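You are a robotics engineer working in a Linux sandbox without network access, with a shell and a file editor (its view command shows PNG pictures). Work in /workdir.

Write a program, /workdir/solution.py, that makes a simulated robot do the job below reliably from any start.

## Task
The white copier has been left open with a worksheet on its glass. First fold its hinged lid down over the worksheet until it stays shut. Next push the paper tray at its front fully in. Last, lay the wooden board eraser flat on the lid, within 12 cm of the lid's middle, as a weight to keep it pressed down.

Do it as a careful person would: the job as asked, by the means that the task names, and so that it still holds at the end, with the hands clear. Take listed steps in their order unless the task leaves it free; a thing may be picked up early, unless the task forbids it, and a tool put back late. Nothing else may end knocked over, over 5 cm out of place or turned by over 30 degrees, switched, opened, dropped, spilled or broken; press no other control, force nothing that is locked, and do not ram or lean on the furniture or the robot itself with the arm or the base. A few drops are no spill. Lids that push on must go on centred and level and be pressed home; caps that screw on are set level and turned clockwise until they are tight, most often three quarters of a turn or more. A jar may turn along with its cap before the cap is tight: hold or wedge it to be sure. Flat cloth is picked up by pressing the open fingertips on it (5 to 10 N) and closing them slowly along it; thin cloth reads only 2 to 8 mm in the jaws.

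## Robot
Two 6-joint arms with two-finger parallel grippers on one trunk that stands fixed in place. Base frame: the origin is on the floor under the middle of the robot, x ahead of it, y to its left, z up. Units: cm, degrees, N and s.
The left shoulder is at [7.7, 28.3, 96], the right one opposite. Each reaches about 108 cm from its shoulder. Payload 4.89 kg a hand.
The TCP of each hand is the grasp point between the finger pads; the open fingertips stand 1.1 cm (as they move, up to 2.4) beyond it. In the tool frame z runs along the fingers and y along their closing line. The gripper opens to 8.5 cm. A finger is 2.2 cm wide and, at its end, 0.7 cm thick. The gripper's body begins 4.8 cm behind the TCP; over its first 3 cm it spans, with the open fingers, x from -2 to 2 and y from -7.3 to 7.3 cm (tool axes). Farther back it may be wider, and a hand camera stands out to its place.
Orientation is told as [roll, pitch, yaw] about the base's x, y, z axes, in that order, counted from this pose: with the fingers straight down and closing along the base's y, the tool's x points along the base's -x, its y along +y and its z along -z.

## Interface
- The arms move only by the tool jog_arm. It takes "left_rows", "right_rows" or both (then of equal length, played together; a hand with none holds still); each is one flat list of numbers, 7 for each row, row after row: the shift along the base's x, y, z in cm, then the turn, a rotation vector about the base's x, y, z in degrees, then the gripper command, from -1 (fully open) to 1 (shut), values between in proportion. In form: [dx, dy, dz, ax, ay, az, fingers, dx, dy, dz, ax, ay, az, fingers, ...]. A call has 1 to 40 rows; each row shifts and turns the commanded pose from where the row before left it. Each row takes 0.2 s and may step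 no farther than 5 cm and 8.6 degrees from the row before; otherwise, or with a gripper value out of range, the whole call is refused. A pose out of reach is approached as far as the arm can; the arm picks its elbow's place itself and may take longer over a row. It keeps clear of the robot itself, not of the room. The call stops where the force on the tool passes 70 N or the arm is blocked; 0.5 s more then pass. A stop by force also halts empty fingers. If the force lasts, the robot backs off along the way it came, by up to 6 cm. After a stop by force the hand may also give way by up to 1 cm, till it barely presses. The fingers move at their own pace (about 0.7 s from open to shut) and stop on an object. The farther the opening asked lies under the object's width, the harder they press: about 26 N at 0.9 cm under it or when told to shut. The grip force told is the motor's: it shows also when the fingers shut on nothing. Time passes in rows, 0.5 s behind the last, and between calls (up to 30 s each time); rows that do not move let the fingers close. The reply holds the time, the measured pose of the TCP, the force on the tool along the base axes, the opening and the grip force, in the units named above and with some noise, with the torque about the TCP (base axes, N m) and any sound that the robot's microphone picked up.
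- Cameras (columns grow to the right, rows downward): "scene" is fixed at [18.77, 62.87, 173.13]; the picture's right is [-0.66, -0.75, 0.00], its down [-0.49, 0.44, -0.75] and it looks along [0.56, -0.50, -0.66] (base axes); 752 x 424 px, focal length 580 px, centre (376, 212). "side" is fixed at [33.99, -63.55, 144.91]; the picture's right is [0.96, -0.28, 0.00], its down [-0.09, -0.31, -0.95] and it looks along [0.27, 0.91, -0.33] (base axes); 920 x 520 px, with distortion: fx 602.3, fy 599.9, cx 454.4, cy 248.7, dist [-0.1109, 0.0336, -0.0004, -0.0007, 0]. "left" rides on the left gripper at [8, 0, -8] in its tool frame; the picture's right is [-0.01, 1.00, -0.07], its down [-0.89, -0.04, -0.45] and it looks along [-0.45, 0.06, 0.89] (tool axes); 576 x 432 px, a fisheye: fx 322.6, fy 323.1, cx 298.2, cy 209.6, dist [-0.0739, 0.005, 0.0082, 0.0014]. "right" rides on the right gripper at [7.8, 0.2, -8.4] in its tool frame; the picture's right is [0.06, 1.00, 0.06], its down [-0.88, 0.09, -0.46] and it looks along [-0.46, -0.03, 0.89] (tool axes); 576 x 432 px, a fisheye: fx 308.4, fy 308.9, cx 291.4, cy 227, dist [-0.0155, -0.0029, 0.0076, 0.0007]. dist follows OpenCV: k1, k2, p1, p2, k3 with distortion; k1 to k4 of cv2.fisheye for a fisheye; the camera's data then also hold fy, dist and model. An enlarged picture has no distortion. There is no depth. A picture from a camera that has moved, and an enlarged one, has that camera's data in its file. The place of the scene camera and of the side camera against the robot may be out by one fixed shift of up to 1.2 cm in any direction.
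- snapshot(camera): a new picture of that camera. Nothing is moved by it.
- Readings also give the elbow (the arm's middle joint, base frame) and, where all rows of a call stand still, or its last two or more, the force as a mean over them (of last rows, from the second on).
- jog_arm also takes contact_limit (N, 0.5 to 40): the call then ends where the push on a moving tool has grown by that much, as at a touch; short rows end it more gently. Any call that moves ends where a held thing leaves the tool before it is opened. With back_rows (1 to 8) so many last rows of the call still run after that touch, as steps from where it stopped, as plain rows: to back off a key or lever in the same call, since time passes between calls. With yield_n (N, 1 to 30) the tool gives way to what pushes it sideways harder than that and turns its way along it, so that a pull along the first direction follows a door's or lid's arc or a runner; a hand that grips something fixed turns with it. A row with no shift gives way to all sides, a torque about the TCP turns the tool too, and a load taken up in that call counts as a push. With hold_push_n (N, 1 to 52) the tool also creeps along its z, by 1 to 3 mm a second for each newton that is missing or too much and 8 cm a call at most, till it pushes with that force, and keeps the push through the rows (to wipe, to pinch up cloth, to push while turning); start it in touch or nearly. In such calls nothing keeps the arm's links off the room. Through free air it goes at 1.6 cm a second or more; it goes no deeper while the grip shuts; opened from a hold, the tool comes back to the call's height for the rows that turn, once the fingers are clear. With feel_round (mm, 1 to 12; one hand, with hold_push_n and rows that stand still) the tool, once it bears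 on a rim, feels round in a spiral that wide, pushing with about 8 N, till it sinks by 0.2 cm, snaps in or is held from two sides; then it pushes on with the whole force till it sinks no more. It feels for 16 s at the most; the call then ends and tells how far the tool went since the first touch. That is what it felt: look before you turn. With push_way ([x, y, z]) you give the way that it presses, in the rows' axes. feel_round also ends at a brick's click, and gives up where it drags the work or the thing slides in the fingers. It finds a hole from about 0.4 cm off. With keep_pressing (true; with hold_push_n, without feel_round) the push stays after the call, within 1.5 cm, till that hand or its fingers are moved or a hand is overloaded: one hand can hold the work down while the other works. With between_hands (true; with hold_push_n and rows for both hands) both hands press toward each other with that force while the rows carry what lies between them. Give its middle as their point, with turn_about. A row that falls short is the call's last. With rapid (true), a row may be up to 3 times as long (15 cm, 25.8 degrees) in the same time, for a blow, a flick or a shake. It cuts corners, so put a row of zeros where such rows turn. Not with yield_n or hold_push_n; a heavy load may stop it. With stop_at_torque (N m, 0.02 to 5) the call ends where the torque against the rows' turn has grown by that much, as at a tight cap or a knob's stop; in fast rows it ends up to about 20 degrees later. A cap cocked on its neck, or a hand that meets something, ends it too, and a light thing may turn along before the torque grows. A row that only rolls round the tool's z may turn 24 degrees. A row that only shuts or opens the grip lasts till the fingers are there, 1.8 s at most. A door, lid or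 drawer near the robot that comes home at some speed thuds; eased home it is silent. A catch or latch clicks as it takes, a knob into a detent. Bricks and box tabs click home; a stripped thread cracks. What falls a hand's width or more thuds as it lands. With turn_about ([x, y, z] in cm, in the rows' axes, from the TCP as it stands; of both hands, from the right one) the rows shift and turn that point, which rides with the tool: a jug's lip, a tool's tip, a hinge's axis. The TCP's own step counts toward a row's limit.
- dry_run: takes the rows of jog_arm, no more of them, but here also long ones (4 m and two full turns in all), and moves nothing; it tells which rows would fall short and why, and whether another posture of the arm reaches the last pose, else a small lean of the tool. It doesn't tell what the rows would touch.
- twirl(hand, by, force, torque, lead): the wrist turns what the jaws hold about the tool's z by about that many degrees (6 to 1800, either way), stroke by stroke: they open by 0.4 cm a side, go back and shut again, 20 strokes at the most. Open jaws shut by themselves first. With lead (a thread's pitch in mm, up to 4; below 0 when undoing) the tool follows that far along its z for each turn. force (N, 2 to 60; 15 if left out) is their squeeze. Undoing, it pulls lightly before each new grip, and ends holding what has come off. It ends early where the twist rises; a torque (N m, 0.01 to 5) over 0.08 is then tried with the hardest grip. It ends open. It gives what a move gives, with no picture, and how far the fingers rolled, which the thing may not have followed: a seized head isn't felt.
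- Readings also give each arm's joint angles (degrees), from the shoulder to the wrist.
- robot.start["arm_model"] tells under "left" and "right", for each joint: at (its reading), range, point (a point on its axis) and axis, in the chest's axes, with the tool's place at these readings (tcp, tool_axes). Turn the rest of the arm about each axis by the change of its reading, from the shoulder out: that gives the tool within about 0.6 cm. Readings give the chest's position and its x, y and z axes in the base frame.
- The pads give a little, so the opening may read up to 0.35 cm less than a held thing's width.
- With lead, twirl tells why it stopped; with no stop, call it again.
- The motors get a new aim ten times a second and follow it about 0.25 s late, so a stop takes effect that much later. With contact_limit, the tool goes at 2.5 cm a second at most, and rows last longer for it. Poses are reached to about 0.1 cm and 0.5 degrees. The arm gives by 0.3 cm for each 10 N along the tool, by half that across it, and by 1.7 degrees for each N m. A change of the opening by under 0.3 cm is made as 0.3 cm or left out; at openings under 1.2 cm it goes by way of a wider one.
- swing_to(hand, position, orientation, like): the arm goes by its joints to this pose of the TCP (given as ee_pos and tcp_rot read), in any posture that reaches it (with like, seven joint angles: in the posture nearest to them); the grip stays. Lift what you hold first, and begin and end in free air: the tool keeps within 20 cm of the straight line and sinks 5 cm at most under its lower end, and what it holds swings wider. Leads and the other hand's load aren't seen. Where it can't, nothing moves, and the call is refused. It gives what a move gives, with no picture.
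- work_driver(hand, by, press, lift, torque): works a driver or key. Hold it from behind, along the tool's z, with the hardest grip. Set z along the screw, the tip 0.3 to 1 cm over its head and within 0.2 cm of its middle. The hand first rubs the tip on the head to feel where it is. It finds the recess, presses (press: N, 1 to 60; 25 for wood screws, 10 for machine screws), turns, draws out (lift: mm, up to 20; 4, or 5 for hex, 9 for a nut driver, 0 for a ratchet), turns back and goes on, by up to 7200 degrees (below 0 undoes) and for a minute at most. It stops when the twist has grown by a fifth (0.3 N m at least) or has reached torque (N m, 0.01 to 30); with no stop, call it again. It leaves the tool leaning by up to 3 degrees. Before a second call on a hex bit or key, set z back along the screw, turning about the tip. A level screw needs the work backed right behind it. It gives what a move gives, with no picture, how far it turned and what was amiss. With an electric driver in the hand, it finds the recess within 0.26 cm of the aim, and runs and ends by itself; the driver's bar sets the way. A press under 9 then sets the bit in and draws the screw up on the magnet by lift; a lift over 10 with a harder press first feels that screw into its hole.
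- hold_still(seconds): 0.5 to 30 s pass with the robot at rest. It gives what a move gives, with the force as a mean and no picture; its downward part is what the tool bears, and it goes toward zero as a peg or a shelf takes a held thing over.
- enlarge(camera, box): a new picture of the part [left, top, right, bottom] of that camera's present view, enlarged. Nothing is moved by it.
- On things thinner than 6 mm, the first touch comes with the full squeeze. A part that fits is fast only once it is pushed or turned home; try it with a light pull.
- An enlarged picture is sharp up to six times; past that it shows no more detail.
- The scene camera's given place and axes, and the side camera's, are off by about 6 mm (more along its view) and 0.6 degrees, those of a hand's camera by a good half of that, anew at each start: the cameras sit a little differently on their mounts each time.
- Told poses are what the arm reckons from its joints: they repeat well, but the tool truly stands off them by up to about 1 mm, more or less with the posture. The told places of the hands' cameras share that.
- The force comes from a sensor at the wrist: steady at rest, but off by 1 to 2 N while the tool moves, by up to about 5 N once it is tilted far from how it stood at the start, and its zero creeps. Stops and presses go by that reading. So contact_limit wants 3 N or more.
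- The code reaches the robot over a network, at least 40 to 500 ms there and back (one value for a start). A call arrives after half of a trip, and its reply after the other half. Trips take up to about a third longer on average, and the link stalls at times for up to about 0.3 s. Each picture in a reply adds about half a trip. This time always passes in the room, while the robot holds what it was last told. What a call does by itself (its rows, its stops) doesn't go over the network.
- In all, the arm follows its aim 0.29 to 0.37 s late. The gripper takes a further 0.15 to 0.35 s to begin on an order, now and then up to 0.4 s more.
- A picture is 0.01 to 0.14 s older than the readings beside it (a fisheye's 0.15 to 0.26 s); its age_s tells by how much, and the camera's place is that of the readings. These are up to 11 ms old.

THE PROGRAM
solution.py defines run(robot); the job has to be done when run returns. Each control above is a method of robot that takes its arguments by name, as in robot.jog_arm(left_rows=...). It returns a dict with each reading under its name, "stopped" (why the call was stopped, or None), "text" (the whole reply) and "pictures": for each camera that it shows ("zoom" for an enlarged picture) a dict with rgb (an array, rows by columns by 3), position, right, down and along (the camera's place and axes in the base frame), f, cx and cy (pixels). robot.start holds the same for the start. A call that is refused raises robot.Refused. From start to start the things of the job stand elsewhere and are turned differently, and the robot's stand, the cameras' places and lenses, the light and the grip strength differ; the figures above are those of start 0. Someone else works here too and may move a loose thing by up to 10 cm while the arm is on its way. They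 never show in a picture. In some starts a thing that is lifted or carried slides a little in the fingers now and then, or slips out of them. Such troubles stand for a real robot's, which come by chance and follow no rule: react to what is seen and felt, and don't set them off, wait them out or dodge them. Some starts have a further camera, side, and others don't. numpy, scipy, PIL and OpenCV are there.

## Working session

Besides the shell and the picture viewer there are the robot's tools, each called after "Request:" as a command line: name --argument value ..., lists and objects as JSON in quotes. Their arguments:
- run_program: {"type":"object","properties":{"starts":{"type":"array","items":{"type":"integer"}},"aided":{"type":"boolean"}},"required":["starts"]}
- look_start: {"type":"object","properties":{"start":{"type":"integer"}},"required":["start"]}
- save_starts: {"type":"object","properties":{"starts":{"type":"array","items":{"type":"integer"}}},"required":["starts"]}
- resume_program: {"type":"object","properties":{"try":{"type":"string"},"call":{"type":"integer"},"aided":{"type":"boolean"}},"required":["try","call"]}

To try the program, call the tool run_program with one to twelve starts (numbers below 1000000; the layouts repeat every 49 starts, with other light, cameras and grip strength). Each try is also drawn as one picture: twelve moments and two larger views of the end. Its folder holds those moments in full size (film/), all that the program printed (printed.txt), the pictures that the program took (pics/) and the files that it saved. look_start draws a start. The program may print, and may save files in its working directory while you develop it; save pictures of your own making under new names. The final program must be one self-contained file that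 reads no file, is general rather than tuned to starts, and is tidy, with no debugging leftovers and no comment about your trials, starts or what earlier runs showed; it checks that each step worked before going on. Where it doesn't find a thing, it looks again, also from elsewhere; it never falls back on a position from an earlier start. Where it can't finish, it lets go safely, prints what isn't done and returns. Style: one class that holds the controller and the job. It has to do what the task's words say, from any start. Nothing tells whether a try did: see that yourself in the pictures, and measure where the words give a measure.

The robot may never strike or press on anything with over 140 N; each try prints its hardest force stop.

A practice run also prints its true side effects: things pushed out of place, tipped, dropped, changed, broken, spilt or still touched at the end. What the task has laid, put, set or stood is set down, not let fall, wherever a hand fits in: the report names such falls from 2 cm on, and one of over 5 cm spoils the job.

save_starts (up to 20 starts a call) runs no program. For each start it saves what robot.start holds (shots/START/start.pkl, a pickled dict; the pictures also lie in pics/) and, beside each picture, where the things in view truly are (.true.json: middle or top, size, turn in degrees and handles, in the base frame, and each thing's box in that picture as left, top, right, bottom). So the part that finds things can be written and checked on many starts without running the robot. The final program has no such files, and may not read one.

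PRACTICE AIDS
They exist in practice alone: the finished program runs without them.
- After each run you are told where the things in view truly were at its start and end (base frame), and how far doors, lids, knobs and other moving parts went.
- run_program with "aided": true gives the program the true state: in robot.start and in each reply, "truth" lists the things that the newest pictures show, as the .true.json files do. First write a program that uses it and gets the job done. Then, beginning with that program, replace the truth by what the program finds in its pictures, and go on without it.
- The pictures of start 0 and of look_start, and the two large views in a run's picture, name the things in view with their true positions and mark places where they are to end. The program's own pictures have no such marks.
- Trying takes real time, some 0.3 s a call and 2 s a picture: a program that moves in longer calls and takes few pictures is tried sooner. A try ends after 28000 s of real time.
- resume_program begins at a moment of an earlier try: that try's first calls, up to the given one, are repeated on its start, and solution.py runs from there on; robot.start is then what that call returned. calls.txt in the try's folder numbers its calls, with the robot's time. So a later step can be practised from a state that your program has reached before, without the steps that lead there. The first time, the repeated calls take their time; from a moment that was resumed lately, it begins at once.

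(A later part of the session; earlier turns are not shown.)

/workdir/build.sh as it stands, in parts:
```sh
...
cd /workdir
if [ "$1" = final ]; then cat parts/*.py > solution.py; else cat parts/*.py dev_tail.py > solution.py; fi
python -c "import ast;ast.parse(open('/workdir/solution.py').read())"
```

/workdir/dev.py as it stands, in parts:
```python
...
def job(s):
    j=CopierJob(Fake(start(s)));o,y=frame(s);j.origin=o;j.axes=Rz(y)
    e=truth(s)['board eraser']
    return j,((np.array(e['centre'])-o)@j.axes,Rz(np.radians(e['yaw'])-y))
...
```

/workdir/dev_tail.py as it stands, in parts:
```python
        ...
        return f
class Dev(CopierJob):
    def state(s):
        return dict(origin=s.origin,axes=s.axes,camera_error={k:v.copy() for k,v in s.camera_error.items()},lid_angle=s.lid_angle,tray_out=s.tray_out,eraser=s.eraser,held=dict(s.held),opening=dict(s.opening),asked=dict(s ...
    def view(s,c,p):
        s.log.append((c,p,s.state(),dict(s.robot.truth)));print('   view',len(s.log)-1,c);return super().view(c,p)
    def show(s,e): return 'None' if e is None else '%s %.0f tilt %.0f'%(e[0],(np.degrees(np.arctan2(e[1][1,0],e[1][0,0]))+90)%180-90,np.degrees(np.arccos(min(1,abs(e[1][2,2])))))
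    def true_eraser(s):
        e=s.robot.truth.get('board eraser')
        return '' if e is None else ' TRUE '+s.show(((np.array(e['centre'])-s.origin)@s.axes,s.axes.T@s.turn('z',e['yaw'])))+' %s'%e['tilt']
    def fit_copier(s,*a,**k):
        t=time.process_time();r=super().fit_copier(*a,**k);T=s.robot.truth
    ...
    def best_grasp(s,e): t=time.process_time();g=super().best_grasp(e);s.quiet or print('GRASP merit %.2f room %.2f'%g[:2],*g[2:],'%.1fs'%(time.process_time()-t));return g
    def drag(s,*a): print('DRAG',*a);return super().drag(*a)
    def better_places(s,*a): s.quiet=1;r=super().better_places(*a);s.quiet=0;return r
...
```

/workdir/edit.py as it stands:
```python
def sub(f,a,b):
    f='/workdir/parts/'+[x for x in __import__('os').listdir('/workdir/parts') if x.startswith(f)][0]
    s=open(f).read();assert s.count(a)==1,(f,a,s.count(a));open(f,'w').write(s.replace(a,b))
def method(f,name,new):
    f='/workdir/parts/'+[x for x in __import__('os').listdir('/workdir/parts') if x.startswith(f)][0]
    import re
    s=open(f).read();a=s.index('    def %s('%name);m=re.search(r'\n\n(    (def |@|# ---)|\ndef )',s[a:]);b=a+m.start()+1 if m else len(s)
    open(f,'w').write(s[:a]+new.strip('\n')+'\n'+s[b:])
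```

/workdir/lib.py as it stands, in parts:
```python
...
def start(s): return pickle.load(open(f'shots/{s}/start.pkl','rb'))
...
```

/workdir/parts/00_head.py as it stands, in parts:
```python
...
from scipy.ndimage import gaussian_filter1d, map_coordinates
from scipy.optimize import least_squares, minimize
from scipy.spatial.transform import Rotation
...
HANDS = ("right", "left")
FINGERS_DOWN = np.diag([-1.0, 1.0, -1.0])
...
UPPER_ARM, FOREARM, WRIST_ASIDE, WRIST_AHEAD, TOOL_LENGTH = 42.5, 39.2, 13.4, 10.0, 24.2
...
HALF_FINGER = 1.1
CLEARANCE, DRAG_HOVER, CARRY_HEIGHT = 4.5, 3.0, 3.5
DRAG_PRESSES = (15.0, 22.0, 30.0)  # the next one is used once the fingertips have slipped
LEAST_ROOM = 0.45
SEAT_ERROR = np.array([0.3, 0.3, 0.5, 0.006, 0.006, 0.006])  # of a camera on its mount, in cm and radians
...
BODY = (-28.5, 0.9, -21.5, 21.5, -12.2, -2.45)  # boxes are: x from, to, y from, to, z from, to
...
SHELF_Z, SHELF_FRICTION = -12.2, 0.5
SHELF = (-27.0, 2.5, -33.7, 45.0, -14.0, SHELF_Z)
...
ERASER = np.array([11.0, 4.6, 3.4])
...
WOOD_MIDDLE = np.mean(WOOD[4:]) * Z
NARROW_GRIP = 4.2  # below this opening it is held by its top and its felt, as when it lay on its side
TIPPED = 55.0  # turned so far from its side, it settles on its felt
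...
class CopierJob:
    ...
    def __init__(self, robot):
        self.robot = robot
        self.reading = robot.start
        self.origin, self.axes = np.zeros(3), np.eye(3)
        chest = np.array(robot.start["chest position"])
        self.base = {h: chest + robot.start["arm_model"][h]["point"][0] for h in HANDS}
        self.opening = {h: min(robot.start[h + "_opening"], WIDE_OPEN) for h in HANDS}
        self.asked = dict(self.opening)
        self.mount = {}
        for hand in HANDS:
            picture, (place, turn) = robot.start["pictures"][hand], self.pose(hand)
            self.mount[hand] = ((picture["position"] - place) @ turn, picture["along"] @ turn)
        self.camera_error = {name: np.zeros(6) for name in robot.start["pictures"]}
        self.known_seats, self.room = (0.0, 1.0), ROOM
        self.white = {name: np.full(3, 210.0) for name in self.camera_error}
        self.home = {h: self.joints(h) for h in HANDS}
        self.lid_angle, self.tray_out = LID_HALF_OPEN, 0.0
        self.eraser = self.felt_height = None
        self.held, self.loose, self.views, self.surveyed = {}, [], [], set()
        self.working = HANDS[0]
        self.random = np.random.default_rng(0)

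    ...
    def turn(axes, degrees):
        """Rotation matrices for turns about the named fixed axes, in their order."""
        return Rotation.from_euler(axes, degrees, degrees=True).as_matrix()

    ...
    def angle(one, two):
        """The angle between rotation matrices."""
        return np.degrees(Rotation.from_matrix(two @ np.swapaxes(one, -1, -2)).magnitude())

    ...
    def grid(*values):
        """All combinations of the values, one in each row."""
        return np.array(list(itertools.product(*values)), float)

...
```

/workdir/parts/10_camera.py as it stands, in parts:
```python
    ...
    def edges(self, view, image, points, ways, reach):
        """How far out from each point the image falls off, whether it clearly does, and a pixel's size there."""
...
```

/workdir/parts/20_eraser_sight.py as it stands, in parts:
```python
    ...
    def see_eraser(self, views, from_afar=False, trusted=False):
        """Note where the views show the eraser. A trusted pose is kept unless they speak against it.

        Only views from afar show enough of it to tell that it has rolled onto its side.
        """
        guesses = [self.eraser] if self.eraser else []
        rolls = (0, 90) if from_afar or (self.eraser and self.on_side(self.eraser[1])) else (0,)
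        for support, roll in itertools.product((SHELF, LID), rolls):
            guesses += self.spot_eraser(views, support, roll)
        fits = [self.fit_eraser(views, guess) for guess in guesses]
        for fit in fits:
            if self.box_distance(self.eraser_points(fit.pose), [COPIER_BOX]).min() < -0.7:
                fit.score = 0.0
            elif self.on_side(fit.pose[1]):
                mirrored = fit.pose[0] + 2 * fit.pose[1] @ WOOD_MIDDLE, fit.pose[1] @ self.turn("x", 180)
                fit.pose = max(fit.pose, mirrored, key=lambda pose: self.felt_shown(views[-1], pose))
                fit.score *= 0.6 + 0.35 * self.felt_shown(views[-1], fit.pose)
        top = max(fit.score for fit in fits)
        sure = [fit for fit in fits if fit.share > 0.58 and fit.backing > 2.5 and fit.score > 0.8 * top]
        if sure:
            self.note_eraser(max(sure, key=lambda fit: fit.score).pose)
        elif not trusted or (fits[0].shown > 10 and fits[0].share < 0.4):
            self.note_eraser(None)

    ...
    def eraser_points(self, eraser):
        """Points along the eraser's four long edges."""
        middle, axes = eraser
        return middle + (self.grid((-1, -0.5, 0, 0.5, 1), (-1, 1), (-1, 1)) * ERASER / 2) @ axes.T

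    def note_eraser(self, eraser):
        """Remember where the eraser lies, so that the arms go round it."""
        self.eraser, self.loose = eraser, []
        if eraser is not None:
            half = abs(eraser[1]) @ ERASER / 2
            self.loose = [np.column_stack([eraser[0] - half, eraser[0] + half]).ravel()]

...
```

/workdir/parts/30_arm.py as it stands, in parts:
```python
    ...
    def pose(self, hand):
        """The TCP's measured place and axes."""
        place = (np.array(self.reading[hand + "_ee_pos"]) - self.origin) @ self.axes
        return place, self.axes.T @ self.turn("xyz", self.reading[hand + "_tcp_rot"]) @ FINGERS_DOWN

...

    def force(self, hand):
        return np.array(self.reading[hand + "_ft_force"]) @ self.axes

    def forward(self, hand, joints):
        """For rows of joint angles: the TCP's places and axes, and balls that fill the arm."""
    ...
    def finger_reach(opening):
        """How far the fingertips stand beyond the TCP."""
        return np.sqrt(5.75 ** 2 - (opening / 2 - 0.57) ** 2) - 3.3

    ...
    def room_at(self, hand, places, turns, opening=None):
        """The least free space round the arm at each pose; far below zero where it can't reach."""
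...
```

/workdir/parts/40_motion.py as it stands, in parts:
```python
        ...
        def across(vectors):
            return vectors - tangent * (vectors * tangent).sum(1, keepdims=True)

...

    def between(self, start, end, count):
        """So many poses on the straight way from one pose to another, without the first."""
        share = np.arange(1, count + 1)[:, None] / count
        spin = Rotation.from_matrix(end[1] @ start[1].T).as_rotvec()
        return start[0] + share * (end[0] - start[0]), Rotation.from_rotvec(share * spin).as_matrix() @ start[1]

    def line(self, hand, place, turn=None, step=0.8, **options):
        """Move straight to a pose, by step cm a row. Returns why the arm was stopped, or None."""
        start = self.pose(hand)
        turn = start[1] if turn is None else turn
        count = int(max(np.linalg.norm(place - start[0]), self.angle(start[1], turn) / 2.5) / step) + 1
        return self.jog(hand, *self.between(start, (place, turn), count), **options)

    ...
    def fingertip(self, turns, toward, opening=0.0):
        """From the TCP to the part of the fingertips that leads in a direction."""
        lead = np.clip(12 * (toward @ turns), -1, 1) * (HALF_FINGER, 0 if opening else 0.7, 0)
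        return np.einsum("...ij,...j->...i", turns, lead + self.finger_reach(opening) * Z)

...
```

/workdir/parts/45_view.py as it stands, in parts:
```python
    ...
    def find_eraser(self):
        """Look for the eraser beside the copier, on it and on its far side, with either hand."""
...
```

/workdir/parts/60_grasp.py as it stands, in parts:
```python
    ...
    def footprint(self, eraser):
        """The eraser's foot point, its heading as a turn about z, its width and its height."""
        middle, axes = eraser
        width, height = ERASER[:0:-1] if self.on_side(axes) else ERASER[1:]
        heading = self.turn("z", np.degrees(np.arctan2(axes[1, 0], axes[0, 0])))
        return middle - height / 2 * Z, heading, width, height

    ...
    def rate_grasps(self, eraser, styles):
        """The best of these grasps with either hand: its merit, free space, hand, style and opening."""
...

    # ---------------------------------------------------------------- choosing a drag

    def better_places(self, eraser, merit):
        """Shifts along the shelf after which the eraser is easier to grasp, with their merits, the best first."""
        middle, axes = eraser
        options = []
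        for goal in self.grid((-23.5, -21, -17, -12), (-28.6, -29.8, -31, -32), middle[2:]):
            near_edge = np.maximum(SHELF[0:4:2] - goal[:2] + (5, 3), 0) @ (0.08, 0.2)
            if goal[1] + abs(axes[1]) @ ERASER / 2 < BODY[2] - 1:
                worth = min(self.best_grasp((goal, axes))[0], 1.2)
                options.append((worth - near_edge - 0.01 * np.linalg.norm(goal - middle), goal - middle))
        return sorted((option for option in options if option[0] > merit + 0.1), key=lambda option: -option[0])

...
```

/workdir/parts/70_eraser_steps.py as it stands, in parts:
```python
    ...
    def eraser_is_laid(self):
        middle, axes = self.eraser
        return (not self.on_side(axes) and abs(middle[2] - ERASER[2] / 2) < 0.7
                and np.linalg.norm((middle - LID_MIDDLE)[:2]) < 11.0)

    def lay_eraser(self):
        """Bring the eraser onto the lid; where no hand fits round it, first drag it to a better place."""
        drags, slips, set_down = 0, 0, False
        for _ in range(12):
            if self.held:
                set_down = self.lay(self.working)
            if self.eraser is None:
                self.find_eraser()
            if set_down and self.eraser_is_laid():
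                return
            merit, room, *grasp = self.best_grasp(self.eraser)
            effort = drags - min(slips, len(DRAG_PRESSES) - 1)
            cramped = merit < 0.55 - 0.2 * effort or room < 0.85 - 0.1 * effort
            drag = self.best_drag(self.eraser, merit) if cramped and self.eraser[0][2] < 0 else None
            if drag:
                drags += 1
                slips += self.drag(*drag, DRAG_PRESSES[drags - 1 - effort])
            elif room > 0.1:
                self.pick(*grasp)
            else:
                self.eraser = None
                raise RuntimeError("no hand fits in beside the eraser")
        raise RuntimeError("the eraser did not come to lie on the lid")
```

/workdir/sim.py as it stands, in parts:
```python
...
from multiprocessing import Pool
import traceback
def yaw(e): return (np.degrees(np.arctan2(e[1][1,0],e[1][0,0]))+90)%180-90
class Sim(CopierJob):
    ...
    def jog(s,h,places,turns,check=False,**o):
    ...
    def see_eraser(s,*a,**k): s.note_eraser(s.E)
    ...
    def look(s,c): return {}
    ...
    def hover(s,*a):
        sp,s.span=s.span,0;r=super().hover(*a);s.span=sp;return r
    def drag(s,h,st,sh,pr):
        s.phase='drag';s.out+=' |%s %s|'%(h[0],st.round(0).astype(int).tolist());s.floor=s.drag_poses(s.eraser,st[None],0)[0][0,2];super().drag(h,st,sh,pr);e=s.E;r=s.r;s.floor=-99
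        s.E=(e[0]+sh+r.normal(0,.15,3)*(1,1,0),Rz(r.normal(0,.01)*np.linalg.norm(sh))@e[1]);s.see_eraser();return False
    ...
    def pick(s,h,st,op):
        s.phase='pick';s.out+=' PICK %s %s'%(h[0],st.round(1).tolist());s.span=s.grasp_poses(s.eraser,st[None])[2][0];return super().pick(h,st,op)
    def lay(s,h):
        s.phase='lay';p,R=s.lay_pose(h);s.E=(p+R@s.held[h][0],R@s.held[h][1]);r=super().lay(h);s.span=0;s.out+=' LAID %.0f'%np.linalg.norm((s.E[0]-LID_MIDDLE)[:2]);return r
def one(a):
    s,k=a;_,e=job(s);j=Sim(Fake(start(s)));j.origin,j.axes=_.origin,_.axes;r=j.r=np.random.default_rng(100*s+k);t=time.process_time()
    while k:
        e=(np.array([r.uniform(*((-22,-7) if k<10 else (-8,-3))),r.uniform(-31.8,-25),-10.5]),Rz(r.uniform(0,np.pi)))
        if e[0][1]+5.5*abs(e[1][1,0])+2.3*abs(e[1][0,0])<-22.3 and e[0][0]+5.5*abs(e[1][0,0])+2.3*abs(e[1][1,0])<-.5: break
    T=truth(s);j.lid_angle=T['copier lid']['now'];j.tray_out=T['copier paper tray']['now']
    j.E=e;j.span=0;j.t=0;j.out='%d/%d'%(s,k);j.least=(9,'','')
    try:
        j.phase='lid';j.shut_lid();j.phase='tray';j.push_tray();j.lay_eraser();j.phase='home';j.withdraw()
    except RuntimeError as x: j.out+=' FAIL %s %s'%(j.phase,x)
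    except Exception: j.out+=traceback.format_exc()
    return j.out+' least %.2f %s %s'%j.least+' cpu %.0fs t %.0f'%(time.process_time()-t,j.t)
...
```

View /workdir/v/a.png

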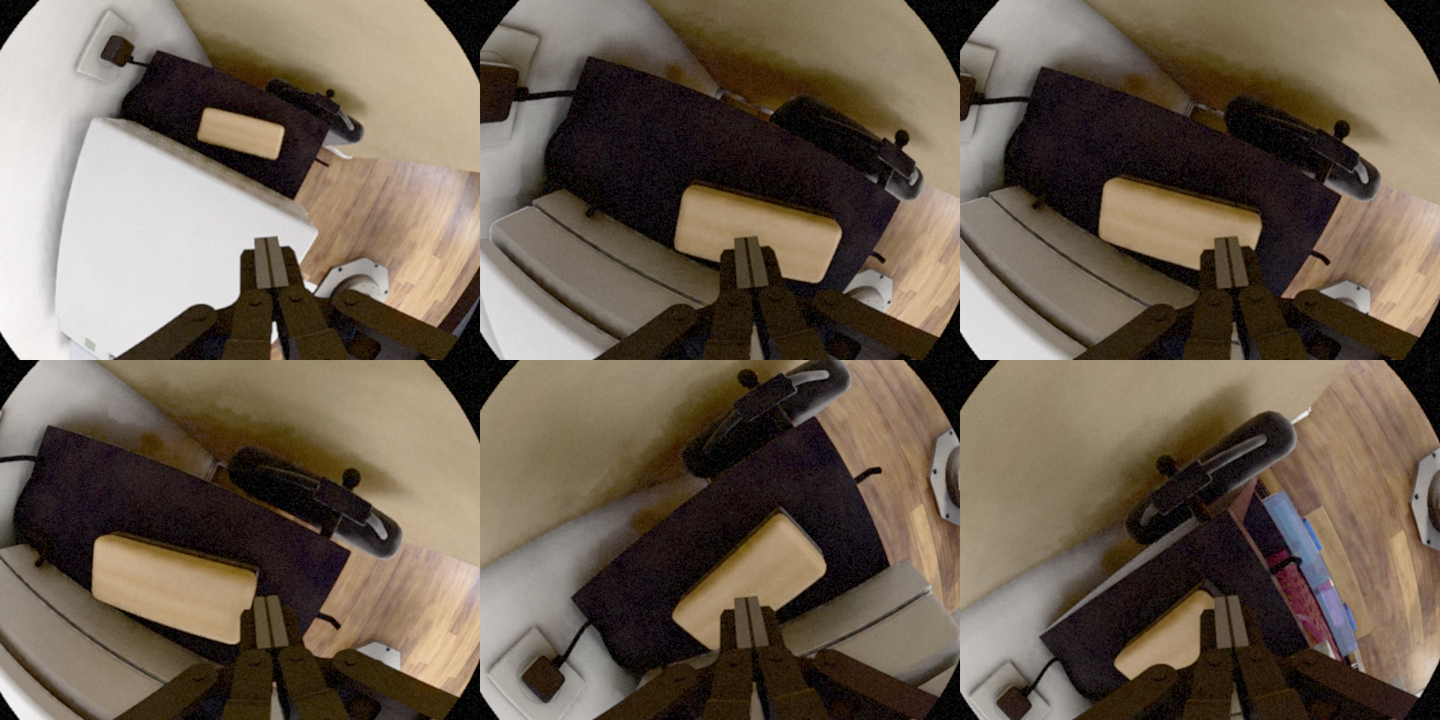

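```bash
cd /workdir && sed -n '53,170p' parts_nudge/60_grasp.py; python - <<'E'
import glob,re
import numpy as np
for d in sorted(glob.glob('runs/02*')+glob.glob('runs/03[034]*')):
    L=open(d+'/printed.txt').read().split('\n');o=[];last=None
    for i,l in enumerate(L):
        if l.startswith('ERASER ['): last=np.array(l[8:l.index(']')].split(),float)
        if re.search(' 4 stop',l) and 'start79' not in d:
            g=lambda l:[np.array(x.split(),float) for x in re.findall(r'\[([^]]*)\]',l)[:2]]
            (p0,_),(p1,F)=g(l),g(L[i+1]);e=[x for x in L[i:] if x.startswith('ERASER [')]
            if e: o.append('%.1f/%.1f mu%.2f N%.0f'%(np.linalg.norm(g(e[0])[0]-last),np.linalg.norm((p1-p0)[:2]),np.hypot(*F[:2])/max(F[2],.1),F[2]))
    if o: print(d[5:],*o,sep=' | ')
E
```

```text
    # Places and headings on the shelf are complex numbers here: x + iy.

    @staticmethod
    def flat(vector):
        return vector[0] + 1j * vector[1]

    @staticmethod
    def slide(middle, heading, width, tips, steps, friction):
        """Yields the eraser's middles and headings, step by step, as fingertips push it along."""
        corner = np.array([ERASER[0], width]) / 2 - EDGE_RADIUS
        while True:
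            tips = tips + steps
            local = (tips - middle) / heading
            core = np.clip(local.real, -corner[0], corner[0]) + 1j * np.clip(local.imag, -corner[1], corner[1])
            normal = np.exp(1j * np.angle(core - local))
            lever, motion = 1j * core / normal / DRAG_RADIUS, steps / heading / normal
            force = motion - lever * (lever.conj() * motion).real / (1 + abs(lever) ** 2)
            force = 1 + 1j * np.clip(force.imag / np.maximum(force.real, 1e-6), -friction, friction)
            spin = (lever.conj() * force).real
            amount = np.maximum(EDGE_RADIUS + TIP_RADIUS - abs(core - local), 0) / np.maximum(1 + spin * lever.real, 0.3)
            middle = middle + amount * force * normal * heading
            heading = heading * np.exp(1j * amount * spin / DRAG_RADIUS)
            yield middle, heading

    def survey_strip(self):
        """Places and headings on the shelf, with the merit of the best grasp of the eraser there."""
        styles = self.grid((0, 180), np.arange(-48, 49, 12), np.arange(-15, 16, 3), (-3, 0, 3), [0], [0])
        spots = self.grid(np.arange(-23, -7, 3), (-28.4, -29.6, -30.8), range(0, 180, 15))
        merit = [self.rate_grasps((np.array([x, y, SHELF_Z + ERASER[2] / 2]), self.turn("z", yaw)), styles)[0]
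                 for x, y, yaw in spots]
        merit = np.clip(merit, -1.5, 1.2).reshape(-1, 12)
        merit = 0.6 * merit + 0.2 * (np.roll(merit, 1, 1) + np.roll(merit, -1, 1))
        return self.flat(spots.T), np.exp(1j * np.radians(spots[:, 2])), merit.ravel()

    def nudge_poses(self, eraser, spots, styles, up=0.0):
        """TCP poses with the shut fingertips at spots beside the eraser; a style is spin, pitch, wrist's y."""
        foot, _, _, height = self.footprint(eraser)
        x, y, z, spin, pitch, wrist = np.broadcast_arrays(spots.real, spots.imag, foot[2] + height - 0.7 + up, *styles.T)
        reach = self.finger_reach(0.0) - 0.7
        lean = np.degrees(np.arcsin(np.clip((y - wrist) / (TOOL_LENGTH + reach), -1, 1)))
        turns = self.turn("zxy", np.column_stack([spin, lean, pitch])) @ FINGERS_DOWN
        return np.column_stack([x, y, z]) - reach * turns[..., 2], turns

    def nudge_gains(self, eraser):
        """Straight pushes from all round the eraser, as start, end and what each gains for a grasp."""
        width = self.footprint(eraser)[2]
        middle, heading = self.flat(eraser[0]), self.flat(eraser[1][:, 0])
        goals, goal_headings, merits = self.strip = self.strip or self.survey_strip()

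        def worth(middles, headings):
            way = abs(middles[:, None] - goals) + ERASER[0] / 2 * abs((headings[:, None] / goal_headings).imag)
            inmost = middles.imag + (ERASER[0] * abs(headings.imag) + width * abs(headings.real)) / 2
            risks = inmost - STRIP[3] + 0.3, STRIP[2] + 2.3 - middles.imag, STRIP[0] + 4.5 - middles.real
            return (merits - 0.15 * way).max(1) - np.maximum(risks, 0).sum(0)

        sides = [(sign * (along + 0.5j * width), sign * 1j) for along in np.arange(-5, 5.1, 1.25) for sign in (-1, 1)]
        sides += [(sign * (ERASER[0] / 2 + 1j * across), sign) for across in (-2, -1, 0, 1, 2) for sign in (-1, 1)]
        starts, ways = np.transpose([(middle + heading * (point + (TIP_RADIUS + 0.8) * normal),
                                      -heading * normal * np.exp(1j * np.radians(slant)))
                                     for point, normal in sides for slant in range(-54, 55, 9)])
        trials = [self.slide(middle, heading, width, starts + 1j * ways * miss, 0.2 * ways, friction)
                  for miss, friction in ((-0.4, 0.15), (0.4, 0.15), (0, 0.5))]
        now, pushes = worth(np.array([middle]), np.array([heading])), []
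        for step, *outcomes in zip(range(1, 46), *trials):
            if step % 5 == 0 and step >= 10:
                gains = np.mean([worth(*outcome) for outcome in outcomes], 0) - now - step / 1000
                pushes += zip(starts, starts + 0.2 * step * ways, gains)
        return sorted(pushes, key=lambda push: -push[2])

    def best_nudge(self, eraser):
        """The best push that a hand has room for: hand, style, start and end. None if there is none."""
        styles = self.grid(range(-150, 181, 30), range(-60, 31, 10), (-32, -30, *np.arange(-28.5, -20, 0.6), -18))
        at_start, best = {}, (0.0, None)
        for (start, end, gain), hand in itertools.product(self.nudge_gains(eraser), HANDS):
            if gain < best[0]:
                break
            if (start, hand) not in at_start:
                room = self.room_at(hand, *self.nudge_poses(eraser, start, styles), 0.0)
                at_start[start, hand] = styles[room > LEAST_ROOM], room[room > LEAST_ROOM]
            fitting, room = at_start[start, hand]
            if not len(room):
                continue
            for spot, up in ((start, NUDGE_HOVER), ((start + end) / 2, 0), (end, 0), (end, NUDGE_HOVER)):
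                room = np.minimum(room, self.room_at(hand, *self.nudge_poses(eraser, spot, fitting, up), 0.0))
            merit = gain * (room > LEAST_ROOM) * (0.8 + np.minimum(room, 1.2) - (fitting[:, 1] / 90) ** 2) / 2
            if merit.max() > best[0]:
                best = merit.max(), (hand, fitting[merit.argmax()], start, end)
        return best[1]

020_start23 | 3.5/3.5 mu0.46 N4 | 3.4/3.4 mu0.30 N9 | 1.9/2.0 mu0.41 N5
020_start30 | 3.3/3.4 mu0.18 N6 | 3.5/3.5 mu0.42 N10 | 1.5/1.5 mu0.25 N7
020_start34 | 3.4/3.4 mu0.37 N6 | 3.4/3.4 mu0.52 N8 | 2.0/2.0 mu0.60 N4
020_start9 | 3.4/3.5 mu0.98 N4 | 3.4/3.3 mu0.33 N10
021_start20 | 6.9/6.9 mu0.21 N6
021_start24 | 5.3/5.4 mu0.46 N7
021_start30 | 7.7/8.0 mu0.23 N6
021_start32 | 6.3/6.1 mu0.30 N6
021_start54 | 9.8/9.7 mu0.38 N8
021_start59 | 11.5/11.5 mu0.19 N6
021_start61 | 3.7/3.3 mu0.27 N6
021_start72 | 0.3/5.0 mu0.59 N9 | 0.2/4.9 mu0.63 N7 | 0.1/4.5 mu0.58 N9
021_start9 | 9.8/9.9 mu0.63 N6
022_start72 | 0.0/2.8 mu0.71 N6 | 2.6/2.8 mu0.35 N14 | 2.9/2.9 mu0.34 N25 | 2.6/2.7 mu0.08 N38 | 2.7/2.7 mu0.68 N14 | 0.0/3.0 mu1.32 N2
023_start34 | 4.1/3.6 mu0.40 N15
023_start71 | 5.1/4.7 mu0.27 N15
023_start72 | 4.6/4.7 mu0.65 N14
024_start34 | 4.0/3.9 mu0.34 N16
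024_start70 | 7.6/7.5 mu0.17 N15
024_start71 | 5.2/4.8 mu0.26 N15
024_start72 | 9.1/9.6 mu0.64 N14
025_start55 | 3.9/3.5 mu0.21 N14
025_start58 | 9.9/9.9 mu0.29 N17
025_start67 | 7.8/7.6 mu0.06 N14
025_start73 | 5.4/5.2 mu0.30 N14
028_start104 | 4.0/3.7 mu0.32 N15
028_start114 | 13.7/5.2 mu0.51 N13
029_start107 | 9.9/9.9 mu0.32 N15
034_start81 | 9.7/9.7 mu0.09 N16
034_start83 | 5.0/4.8 mu0.19 N15
```

```bash
cd /workdir && rm -rf parts_v3 && python - <<'E'
from edit import *
sub('00','from scipy.optimize import least_squares, minimize','from scipy.optimize import minimize')
sub('30','''    def force(self, hand):
        return np.array(self.reading[hand + "_ft_force"]) @ self.axes

''','')
sub('40','''    def between(self, start, end, count):''','''    @staticmethod
    def between(start, end, count):''')
sub('20','''            self.note_eraser(max(sure, key=lambda fit: fit.score).pose)
''','''            middle, axes = max(sure, key=lambda fit: fit.score).pose
            end_for_end = axes[:, 0] @ guesses[0][1][:, 0] < 0
            self.note_eraser((middle, axes @ self.turn("z", 180 * end_for_end)))
''')
s=open('dev_tail.py').read();open('dev_tail.py','w').write(s.replace("class Dev(CopierJob):\n","class Dev(CopierJob):\n    def force(s,h): return np.array(s.reading[h+'_ft_force'])@s.axes\n"))
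E
cp -r parts parts_v3
cat > g10.py <<'E'
from dev import *
from multiprocessing import Pool
np.set_printoptions(precision=1,suppress=True,linewidth=200)
def one(s):
    j,e=job(s);j.lid_angle=0;j.tray_out=0;m=j.best_grasp(e)
    if m[0]>.55 and m[1]>.85: return
    foot,heading,w,h=j.footprint(e)
    if heading[0,0]<0: heading=heading@j.turn('z',180)
    S=j.grid(range(-150,181,30),range(-60,21,10),(-32,-30,*np.arange(-28.5,-18,.8)));o='%d %s %.0f m%.1f r%.1f'%(s,e[0][:2],np.degrees(np.arctan2(heading[1,0],heading[0,0])),*m[:2])
    for name,offs in (('back',[(7.7,a) for a in(2,0,-2)]),('front',[(-7.7,a) for a in(2,0,-2)]),('in',[(a,4.5) for a in(-4.5,0)]),('out',[(a,-4.5) for a in(-4.5,0,4.5)])):
        o+=' |'+name
        for off in offs:
            spot=foot+h*Z+heading[:,:2]@off;lean=np.degrees(np.arcsin(np.clip((spot[1]-S[:,2])/(TOOL_LENGTH+2),-1,1)))
            T=j.turn('zxy',np.column_stack([S[:,0],lean,S[:,1]]))@FINGERS_DOWN;P=spot-(j.finger_reach(0)-1.2)*T[...,2]
            o+=' %.1f'%max(np.minimum(j.room_at(hd,P,T,0.),j.room_at(hd,P+3*Z,T,0.)).max() for hd in HANDS)
    return o+' || '+' '.join('%.1f%s'%(w,d[:2]) for w,d in j.better_places(e,m[0])[:2])
if __name__=='__main__':
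    with Pool(2) as p:
        for o in p.imap(one,range(36)):
            if o: print(o)
E
OMP_NUM_THREADS=1 python g10.py
```

```text
5 [-11.5 -29.1] -2 m-0.7 r-0.1 |back 0.2 0.8 1.7 |front 0.6 0.7 1.8 |in 0.5 0.4 |out 2.6 3.0 2.8 || 0.4[-12.    0.5] 0.4[-12.   -1.9]
6 [-11.5 -26.8] -16 m0.2 r1.0 |back 1.6 2.0 2.6 |front 0.1 1.9 2.5 |in -1.5 -0.3 |out 3.2 3.7 3.5 || 1.2[-0.5 -3. ] 1.1[-5.5 -1.8]
9 [-11.1 -31.8] 1 m-2.6 r-0.8 |back -0.7 -0.6 -0.7 |front 1.3 1.5 1.2 |in -0.5 -0.9 |out 0.7 -0.3 -0.8 || 1.0[-9.9  0.8] 1.0[-9.9  2. ]
10 [-12.  -29.7] -3 m-0.7 r-0.1 |back 0.2 1.0 1.8 |front 0.6 0.6 1.7 |in 0.3 0.2 |out 2.4 2.7 2.7 || 0.3[-11.5   1.1] 0.2[-11.5  -0.1]
12 [-15.6 -26.3] 6 m-1.6 r-0.4 |back -0.1 0.7 0.9 |front 2.0 3.0 3.3 |in -0.4 -0.9 |out 3.2 3.2 2.3 || 1.1[-1.4 -3.5] 1.1[-5.4 -3.5]
20 [-16.9 -27.8] -14 m-1.7 r-0.5 |back 0.3 0.7 1.8 |front 0.7 1.6 1.8 |in -0.6 -0.2 |out 1.6 2.1 2.5 || 0.3[-6.6 -2. ] 0.2[-6.6 -3.2]
21 [ -9.1 -29.2] -89 m0.4 r1.8 |back -1.0 0.6 0.7 |front -1.3 -1.3 -1.3 |in 0.2 0.0 |out 1.0 1.4 2.8 || 1.1[-7.9 -0.6] 1.1[-7.9  0.6]
22 [-13.1 -27.6] -8 m-0.9 r-0.2 |back 1.1 1.0 1.9 |front 1.2 1.6 1.8 |in -0.2 0.4 |out 2.7 2.8 3.1 || 1.1[-3.9 -3.4] 1.1[-7.9 -3.4]
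23 [-15.8 -30.8] 5 m0.3 r0.6 |back 0.4 1.3 2.4 |front 2.1 2.2 2.6 |in 0.7 0.4 |out 2.3 2.3 3.2 || 0.4[-7.7  2.2]
24 [-18.1 -28.6] 43 m-1.7 r-0.4 |back -1.8 -1.5 -1.4 |front 3.1 2.3 2.0 |in 3.3 1.1 |out 0.5 0.2 -0.7 || 0.4[-5.4 -0. ] 0.2[-5.4 -1.2]
30 [-15.9 -26.9] 9 m-2.2 r-1.0 |back 0.1 0.1 0.2 |front 1.5 1.2 1.7 |in 0.0 -0.3 |out 2.3 1.9 1.4 || 0.3[-7.6 -1.7] 0.2[-5.1 -4.1]
32 [-13.6 -28.3] 6 m-1.9 r-0.8 |back -0.3 -0.2 0.5 |front 0.4 0.5 1.6 |in 0.1 -0.2 |out 2.5 2.3 2.0 || -0.0[-9.9 -1.5] -0.0[-9.9 -0.3]
34 [-17.  -27.4] 10 m0.4 r0.9 |back 1.1 1.1 1.3 |front 3.6 3.4 3.3 |in 1.0 0.2 |out 2.9 2.9 2.4 || 1.1[-4.  -2.4] 1.1[-0.  -3.6]
```

```bash
cd /workdir && python - <<'E'
from edit import *
s=open('parts/60_grasp.py').read();s=s[:s.index('    # ---------------------------------------------------------------- choosing a drag')]
s+='''    # ---------------------------------------------------------------- choosing a drag or a push

    def worth(self, eraser, merit):
        """What a place on the shelf is worth that allows a grasp of this merit: less near the shelf's edges."""
        return min(merit, 1.2) - np.maximum(SHELF[0:4:2] - eraser[0][:2] + (5, 3), 0) @ (0.08, 0.2)

    def better_places(self, eraser, merit):
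        """Shifts along the shelf after which the eraser is easier to grasp, with their worth, the best first."""
        middle, axes = eraser
        options = []
        for goal in self.grid((-23.5, -21, -17, -12), (-28.6, -29.8, -31, -32), middle[2:]):
            if goal[1] + abs(axes[1]) @ ERASER / 2 < BODY[2] - 1:
                worth = self.worth((goal, axes), self.best_grasp((goal, axes))[0])
                options.append((worth - 0.01 * np.linalg.norm(goal - middle), goal - middle))
        return sorted((option for option in options if option[0] > merit + 0.1), key=lambda option: -option[0])

    def slide_styles(self, alongs, acrosses):
        """Ways to set the shut fingertips on or beside the eraser: rows of spin, pitch, wrist's y, along, across."""
        wrists = -32, -30, *np.arange(-28.5, -18, 0.8)
        return self.grid(range(-150, 181, 30), range(-60, 21, 10), wrists, alongs, acrosses)

    @staticmethod
    def beside(styles):
        return (abs(styles[..., 3:]) > ERASER[:2] / 2).any(-1)

    def slide_poses(self, eraser, styles, shift):
        """TCP poses with the fingertips on the shifted eraser's top, or reaching below it if they are beside it."""
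        foot, heading, _, height = self.footprint(eraser)
        spots = foot + height * Z + shift + styles[:, 3:] @ heading.T[:2]
        lean = np.degrees(np.arcsin(np.clip((spots[:, 1] - styles[:, 2]) / (TOOL_LENGTH + 2), -1, 1)))
        turns = self.turn("zxy", np.column_stack(np.broadcast_arrays(styles[:, 0], lean, styles[:, 1]))) @ FINGERS_DOWN
        shafts = (self.finger_reach(0.0) - PUSH_DEPTH) * turns[..., 2]
        return spots - np.where(self.beside(styles)[:, None], shafts, self.fingertip(turns, -Z)), turns

    def slide_room(self, hand, eraser, styles, shifts, room=np.inf):
        """Narrow down the room that each style leaves by its poses at these shifts."""
        room = np.full(len(styles), room, float)
        for shift in shifts:
            fit = room > LEAST_ROOM
            if fit.any():
                there = self.room_at(hand, *self.slide_poses(eraser, styles[fit], shift), 0.0)
                room[fit] = np.minimum(room[fit], there)
        return room

    def rate_slide(self, hand, eraser, styles, shift, at_start):
        """How well each style serves for a shift, from 0 to 1, given the room at its start."""
        room = self.slide_room(hand, eraser, styles, (shift, shift / 2, shift + SLIDE_HOVER * Z), at_start)
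        return (0.4 + np.minimum(room, 1.2) / 2) * (room > LEAST_ROOM) * (1 if hand in self.surveyed else 0.8)

    def best_drag(self, eraser, merit):
        """The most useful drag by its top that a hand has room for, as hand, style and shift, or None."""
        foot, heading, width, height = self.footprint(eraser)
        styles = self.slide_styles((-4, -2, 0, 2, 4), (-1, 0, 1))
        spots = foot + styles[:, 3:] @ heading.T[:2]
        places, best = self.better_places(eraser, merit), (0.0, None)
        for hand in HANDS:
            at_start = self.slide_room(hand, eraser, styles, (0, SLIDE_HOVER * Z))
            for (worth, whole), part in itertools.product(places, (1, 0.4)):
                gain, shift = part * (worth - max(merit, min(worth, 0) - 0.5)), part * whole
                if gain < best[0]:
                    continue
                lead = SHELF_FRICTION * height * (shift @ heading)[:2] / np.linalg.norm(shift)
                borne = (np.minimum(spots, spots + shift)[:, :2] > np.add(SHELF[0:4:2], 1)).all(1)
                tipping = (abs(styles[:, 3:] + lead) - np.array([ERASER[0], width]) / 2).max(1)
                flaw = (styles[:, 1] / 150) ** 2 + (((styles[:, 3:] + lead / 3) / (12, 3)) ** 2).sum(1)
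                flaw += 3 * np.maximum(tipping + 0.4, 0)
                scores = gain * np.exp(-1.2 * flaw) * self.rate_slide(hand, eraser, styles, shift, at_start * borne)
                if scores.max() > best[0]:
                    best = scores.max(), (hand, styles[scores.argmax()], shift)
        return best[1]

    def push_worths(self, eraser, lever, way):
        """The worth of the eraser's pose after each cm of a push at a point of its rim, as far as that is safe."""
        middle, axes = eraser
        styles, worths = self.grid((0, 180), range(-54, 55, 12), range(-21, 22, 3), (-3.6, 0, 3.6), [0], [0]), []
        for _ in range(10):
            spin = self.turn("z", np.degrees(np.cross(lever, way)[2] / (FRICTION_RADIUS ** 2 + lever @ lever)))
            middle, axes, lever = middle + way + lever - spin @ lever, spin @ axes, spin @ lever
            if (self.angle(axes, eraser[1]) > 40 or (middle[:2] < np.add(SHELF[0:4:2], (3.2, 2.2))).any()
                    or (self.eraser_points((middle, axes))[:, :2] > (-2, BODY[2] - 0.5)).any()):
                break
            worths.append(self.worth((middle, axes), self.rate_grasps((middle, axes), styles)[0]))
        return worths

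    def best_push(self, eraser, merit):
        """The most useful push against a side or an end, as hand, style and shift, or None."""
        _, heading, width, _ = self.footprint(eraser)
        best = 0.05, None
        for out, offset in itertools.product((X, -X, Y, -Y), (-0.75, 0, 0.75)):
            rim = (out + offset * np.cross(Z, out)) * (ERASER[0], width, 0) / 2
            styles = self.slide_styles(*(rim + (SHAFT_RADIUS + PUSH_GAP) * out)[:2, None])
            styles = styles[styles[:, 1] >= -40]
            at_start = {hand: self.slide_room(hand, eraser, styles, (0, SLIDE_HOVER * Z)) for hand in HANDS}
            hands = [hand for hand in HANDS if at_start[hand].max() > LEAST_ROOM]
            for way in self.turn("z", [[-22], [0], [22]]) @ heading @ -out if hands else []:
                gains = np.diff(np.cumsum([0, merit, *self.push_worths(eraser, heading @ rim, way)])) - merit
                gains = gaussian_filter1d(gains, 0.7, mode="nearest") - 0.02 * np.arange(len(gains))
                shift = (gains.argmax() + PUSH_GAP) * way
                for hand in hands if gains.argmax() and gains.max() > best[0] else []:
                    scores = self.rate_slide(hand, eraser, styles, shift, at_start[hand]) ** 0.5
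                    scores *= gains.max() * (1 - (styles[:, 1] / 120) ** 2)
                    if scores.max() > best[0]:
                        best = scores.max(), (hand, styles[scores.argmax()], shift)
        return best[1]

'''
s=s.replace("np.diff(np.cumsum([0, merit, *self.push_worths(eraser, heading @ rim, way)])) - merit","np.array([merit, *self.push_worths(eraser, heading @ rim, way)]) - merit")
open('parts/60_grasp.py','w').write(s)
sub('00','''CLEARANCE, DRAG_HOVER, CARRY_HEIGHT = 4.5, 3.0, 3.5
DRAG_PRESSES = (15.0, 22.0, 30.0)  # the next one is used once the fingertips have slipped
''','''SHAFT_RADIUS = 1.4  # of the shut fingers, just behind their tips
CLEARANCE, SLIDE_HOVER, CARRY_HEIGHT = 4.5, 3.0, 3.5
PUSH_DEPTH, PUSH_GAP = 1.2, 0.8
DRAG_PRESS, FIRM_PRESS = 15.0, 22.0
''')
sub('00','NARROW_GRIP =','FRICTION_RADIUS = 4.0  # how far from its middle the shelf rubs on it, on average\nNARROW_GRIP =')
method('70','drag','''
    def slide(self, hand, style, shift):
        """Slide the eraser along the shelf with the shut fingertips, from beside it or pressed on its top."""
        ways = np.linspace(0 * shift, shift, int(np.linalg.norm(shift) / 0.35) + 2)
        places, turns = self.slide_poses(self.eraser, style[None], ways)
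        if not self.hover(hand, places[0] + SLIDE_HOVER * Z, turns[0], 0.0):
            return
        began = self.eraser[0]
        if self.beside(style):
            if not self.line(hand, places[0], turns[0], step=0.2, contact_limit=4):
                rows = [*range(len(ways)), -2]
                self.jog(hand, places[rows], turns[rows], contact_limit=8)
        else:
            touched = self.line(hand, places[0] - Z, turns[0], step=0.2, contact_limit=4)
            higher = (self.pose(hand)[0] - places[0]) * Z
            if touched and higher[2] < 0.7:
                rows, press = np.maximum(np.arange(-7, len(ways)), 0), FIRM_PRESS if self.slippery else DRAG_PRESS
                self.jog(hand, places[rows] + higher, turns[rows], hold_push_n=press, push_way=[0, 0, -1])
        self.line(hand, np.append(self.pose(hand)[0][:2], places[-1, 2] + SLIDE_HOVER), contact_limit=15)
        self.see_eraser([self.look(hand)])
        if self.eraser is None:
            self.find_eraser()
        self.slippery |= (self.eraser[0] - began - shift / 2) @ shift < 0
''')
method('70','lay_eraser','''
    def lay_eraser(self):
        """Bring the eraser onto the lid; where no hand fits round it, first slide it to a better place."""
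        slides, set_down = 0, False
        for _ in range(12):
            if self.held:
                set_down = self.lay(self.working)
            if self.eraser is None:
                self.find_eraser()
            if set_down and self.eraser_is_laid():
                return
            (merit, room, *grasp), slide = self.best_grasp(self.eraser), None
            if self.eraser[0][2] < 0 and (merit < 0.55 - 0.2 * slides or room < 0.85 - 0.1 * slides):
                first, second = (self.best_push, self.best_drag) if self.slippery else (self.best_drag, self.best_push)
                slide = first(self.eraser, merit) or (room < LEAST_ROOM and second(self.eraser, merit))
            if slide:
                slides += 1
                self.slide(*slide)
            elif room > 0.1:
                self.pick(*grasp)
            else:
                self.eraser = None
                raise RuntimeError("no hand fits in beside the eraser")
        raise RuntimeError("the eraser did not come to lie on the lid")
''')
sub('00','self.working = HANDS[0]','self.working, self.slippery = HANDS[0], False')
s=open('dev_tail.py').read()
s=s.replace("def drag(s,*a): print('DRAG',*a);return super().drag(*a)","def slide(s,*a): print('DRAG',*a);return super().slide(*a)")
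open('dev_tail.py','w').write(s)
s=open('sim.py').read();a=s.index('    def drag(');b=s.index('    def better_places')
s=s[:a]+'''    def slide(s,h,st,sh):
        s.phase='drag';s.out+=' |%s %s %s|'%(h[0],st.round(0).astype(int).tolist(),sh[:2].round(1).tolist());b=s.beside(st);s.floor=-99 if b else s.slide_poses(s.eraser,st[None],0)[0][0,2];super().slide(h,st,sh);m,a=s.E;r=s.r;s.floor=-99;s.slippery=SLIP
        if b:
            p=m+a[:,:2]@st[3:]+r.normal(0,.25,3)*(1,1,0);n=int(np.linalg.norm(sh)/.1);c=r.uniform(3.3,5.5);mu=r.uniform(.4,.7);R=r.uniform(1.1,1.6)
            for _ in range(n):
                p=p+sh/n;l=complex(*((p-m)@a)[:2]);core=np.clip(l.real,-5,5)+1j*np.clip(l.imag,-1.8,1.8);nm=np.exp(1j*np.angle(core-l));lev=1j*core/nm/c;mo=complex(*(sh@a)[:2])/nm
                f=mo-lev*(lev.conjugate()*mo).real/(1+abs(lev)**2);f=1+1j*np.clip(f.imag/max(f.real,1e-6),-mu,mu);sp=(lev.conjugate()*f).real
                am=max(.5+R-abs(core-l),0)/max(1+sp*lev.real,.3);d=am*f*nm;m=m+a[:,:2]@(d.real,d.imag);a=Rz(am*sp/c)@a
            s.E=m,a
        elif not SLIP: s.E=(m+sh+r.normal(0,.15,3)*(1,1,0),Rz(r.normal(0,.01)*np.linalg.norm(sh))@a)
        s.see_eraser()
'''+s[b:]
s=s.replace("import traceback","import traceback,os\nSLIP=bool(os.environ.get('SLIP'))")
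open('sim.py','w').write(s)
E
SLIP=1 OMP_NUM_THREADS=1 timeout 560 python sim.py "[5,6,9,10,12,20,21,22,23,24,30,32,34]" | sed 's/, /,/g;s/\.0\b//g' | cut -c1-420
```

```text
5/0 r r (-11.5 -29.1 -2) m-0.73 r-0.12 |r [60,-10,-24,0,0] [-12,0.5]| (-11.5 -29.1 -2) m-0.73 r-0.12 |r [0,-20,-24,8,-2] [-7.3,-2.7]| (-15.8 -28.7 -39) m0.92 r1.12 PICK r [180,-16,-2.5,3.1,0,0] LAID 0 least 0.95 pick tip 0.95 cpu 14s t 140
6/0 l r (-11.5 -26.8 -16) m0.22 r1.01 |l [-90,0,-30,0,1] [-0.5,-3]| (-11.5 -26.8 -16) m0.22 r1.01 |l [-90,-10,-30,4,4] [-2.9,-3.8]| (-14.1 -29 -32) m1.36 r1.98 PICK l [0,-6,4,1.8,0,0] LAID 0 least 0.74 drag tip 0.74 cpu 16s t 131
9/0 l r (-11.1 -31.8 1) m-2.59 r-0.76 |r [0,-30,-20,-2,0] [-9.9,-0.2]| (-11.1 -31.8 1) m-2.59 r-0.76 |r [30,-20,-20,-4,-4] [-2.2,5.3]| (-11.5 -30.4 -29) m-0.98 r-0.16 |r [0,-40,-20,2,0] [-9.5,-0.6]| (-11.5 -30.4 -29) m-0.98 r-0.16 |r [0,-40,-20,2,0] [-9.5,-0.6]| (-11.5 -30.4 -29) m-0.98 r-0.16 |r [0,-40,-20,2,0] [-9.5,-0.6]| (-11.5 -30.4 -29) m-0.98 r-0.16 |r [0,-40,-20,2,0] [-9.5,-0.6]| (-11.5 -30.4 -29) m-0.98 r-0.
10/0 r r (-12 -29.7 -3) m-0.68 r-0.07 |r [60,-10,-23,-2,0] [-11.5,1.1]| (-12 -29.7 -3) m-0.68 r-0.07 |r [0,-20,-24,-8,2] [-7.4,-2.5]| (-15.9 -29 -44) m0.93 r1.18 PICK r [0,20,1.5,-3.1,0,0] LAID 0 least 0.78 pick tip 0.78 cpu 13s t 131
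12/0 l r (-15.6 -26.3 6) m-1.62 r-0.36 |r [120,-20,-27,-4,0] [-1.4,-3.5]| (-15.6 -26.3 6) m-1.62 r-0.36 |l [-120,-40,-28,8,0] [-8.7,-1]| (-23.2 -26.9 3) m0.55 r1.01 PICK l [0,-40,2,-3.6,-1,0] LAID 0 least 0.75 drag cpl 0.75 cpu 15s t 149
20/0 r r (-16.9 -27.8 -14) m-1.69 r-0.46 |r [60,-10,-23,0,0] [-6.6,-2]| (-16.9 -27.8 -14) m-1.69 r-0.46 |r [0,0,-23,-8,2] [-4.7,-0.7]| (-19.4 -27.1 -30) m-0.89 r0.09 |r [60,-10,-23,-2,0] [-1.6,-3.9]| (-19.4 -27.1 -30) m-0.89 r0.09 |r [60,-10,-23,-2,0] [-1.6,-3.9]| (-19.4 -27.1 -30) m-0.89 r0.09 |r [60,-10,-23,-2,0] [-1.6,-3.9]| (-19.4 -27.1 -30) m-0.89 r0.09 |r [60,-10,-23,-2,0] [-1.6,-3.9]| (-19.4 -27.1 -30) m-0.89 
21/0 r r (-9.1 -29.2 -89) m0.42 r1.83 |r [-120,-30,-28,0,1] [-7.9,-0.6]| (-9.1 -29.2 -89) m0.42 r1.83 PICK r [180,-10,23.5,1.8,0,0] LAID 0 least 1.59 drag cap 1.59 cpu 10s t 117
22/0 r l (-13.1 -27.6 -8) m-0.94 r-0.20 |r [60,0,-24,0,0] [-3.9,-3.4]| (-13.1 -27.6 -8) m-0.94 r-0.20 |r [-90,-10,-28,-8,2] [6.7,-0.9]| (-8.3 -29.4 -21) m0.91 r1.05 PICK r [0,-22,-0.5,1.3,-1,0] LAID 0 least 0.89 pick cpl 0.89 cpu 15s t 148
23/0 r r (-15.8 -30.8 5) m0.25 r0.61 |r [60,-10,-24,0,0] [-7.7,2.2]| (-15.8 -30.8 5) m0.25 r0.61 |r [0,0,-24,8,-2] [-6.9,-3.6]| (-20.7 -31.4 -26) m1.09 r1.20 PICK r [0,-22,-5,0.5,0,0] LAID 0 least 1.24 drag cap 1.24 cpu 15s t 131
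24/0 r r (-18.1 -28.6 43) m-1.71 r-0.45 |l [0,-40,-24,-2,0] [-5.4,-0]| (-18.1 -28.6 43) m-1.71 r-0.45 |l [-150,-40,-27,-4,4] [2.1,-5.4]| (-17.1 -30.8 68) m-1.47 r0.11 |r [0,-20,-19,-2,0] [-3.9,1]| (-17.1 -30.8 68) m-1.47 r0.11 |r [0,-20,-19,-2,0] [-3.9,1]| (-17.1 -30.8 68) m-1.47 r0.11 |r [0,-20,-19,-2,0] [-3.9,1]| (-17.1 -30.8 68) m-1.47 r0.11 |r [0,-20,-19,-2,0] [-3.9,1]| (-17.1 -30.8 68) m-1.47 r0.11 |r [0,-20,-19
30/0 r r (-15.9 -26.9 9) m-2.25 r-1.00 |r [120,-10,-24,0,0] [-7.6,-1.7]| (-15.9 -26.9 9) m-2.25 r-1.00 |r [30,0,-24,-8,-2] [3.7,-0.9]| (-14.1 -26.4 24) m-1.67 r-0.50 |r [90,0,-24,2,0] [-2.9,-4.6]| (-14.1 -26.4 24) m-1.67 r-0.50 |r [90,0,-24,2,0] [-2.9,-4.6]| (-14.1 -26.4 24) m-1.67 r-0.50 |r [90,0,-24,2,0] [-2.9,-4.6]| (-14.1 -26.4 24) m-1.67 r-0.50 |r [90,0,-24,2,0] [-2.9,-4.6]| (-14.1 -26.4 24) m-1.67 r-0.50 |r [90
32/0 r r (-13.6 -28.3 6) m-1.90 r-0.78 |r [90,-10,-23,0,0] [-9.9,-1.5]| (-13.6 -28.3 6) m-1.90 r-0.78 |r [30,-10,-23,-8,-2] [6.5,-1.8]| (-9.7 -27.6 39) m-1.13 r0.11 |r [150,-20,-23,-2,-1] [-11.3,-2.2]| (-9.7 -27.6 39) m-1.13 r0.11 |r [150,-20,-23,-2,-1] [-11.3,-2.2]| (-9.7 -27.6 39) m-1.13 r0.11 |r [150,-20,-23,-2,-1] [-11.3,-2.2]| (-9.7 -27.6 39) m-1.13 r0.11 |r [150,-20,-23,-2,-1] [-11.3,-2.2]| (-9.7 -27.6 39) m-1.
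34/0 r l (-17 -27.4 10) m0.40 r0.89 |r [60,0,-27,0,0] [-4,-2.4]| (-17 -27.4 10) m0.40 r0.89 PICK r [0,-46,0,-4.1,0,0] LAID 0 least 0.89 pick cpl 0.89 cpu 11s t 115
```

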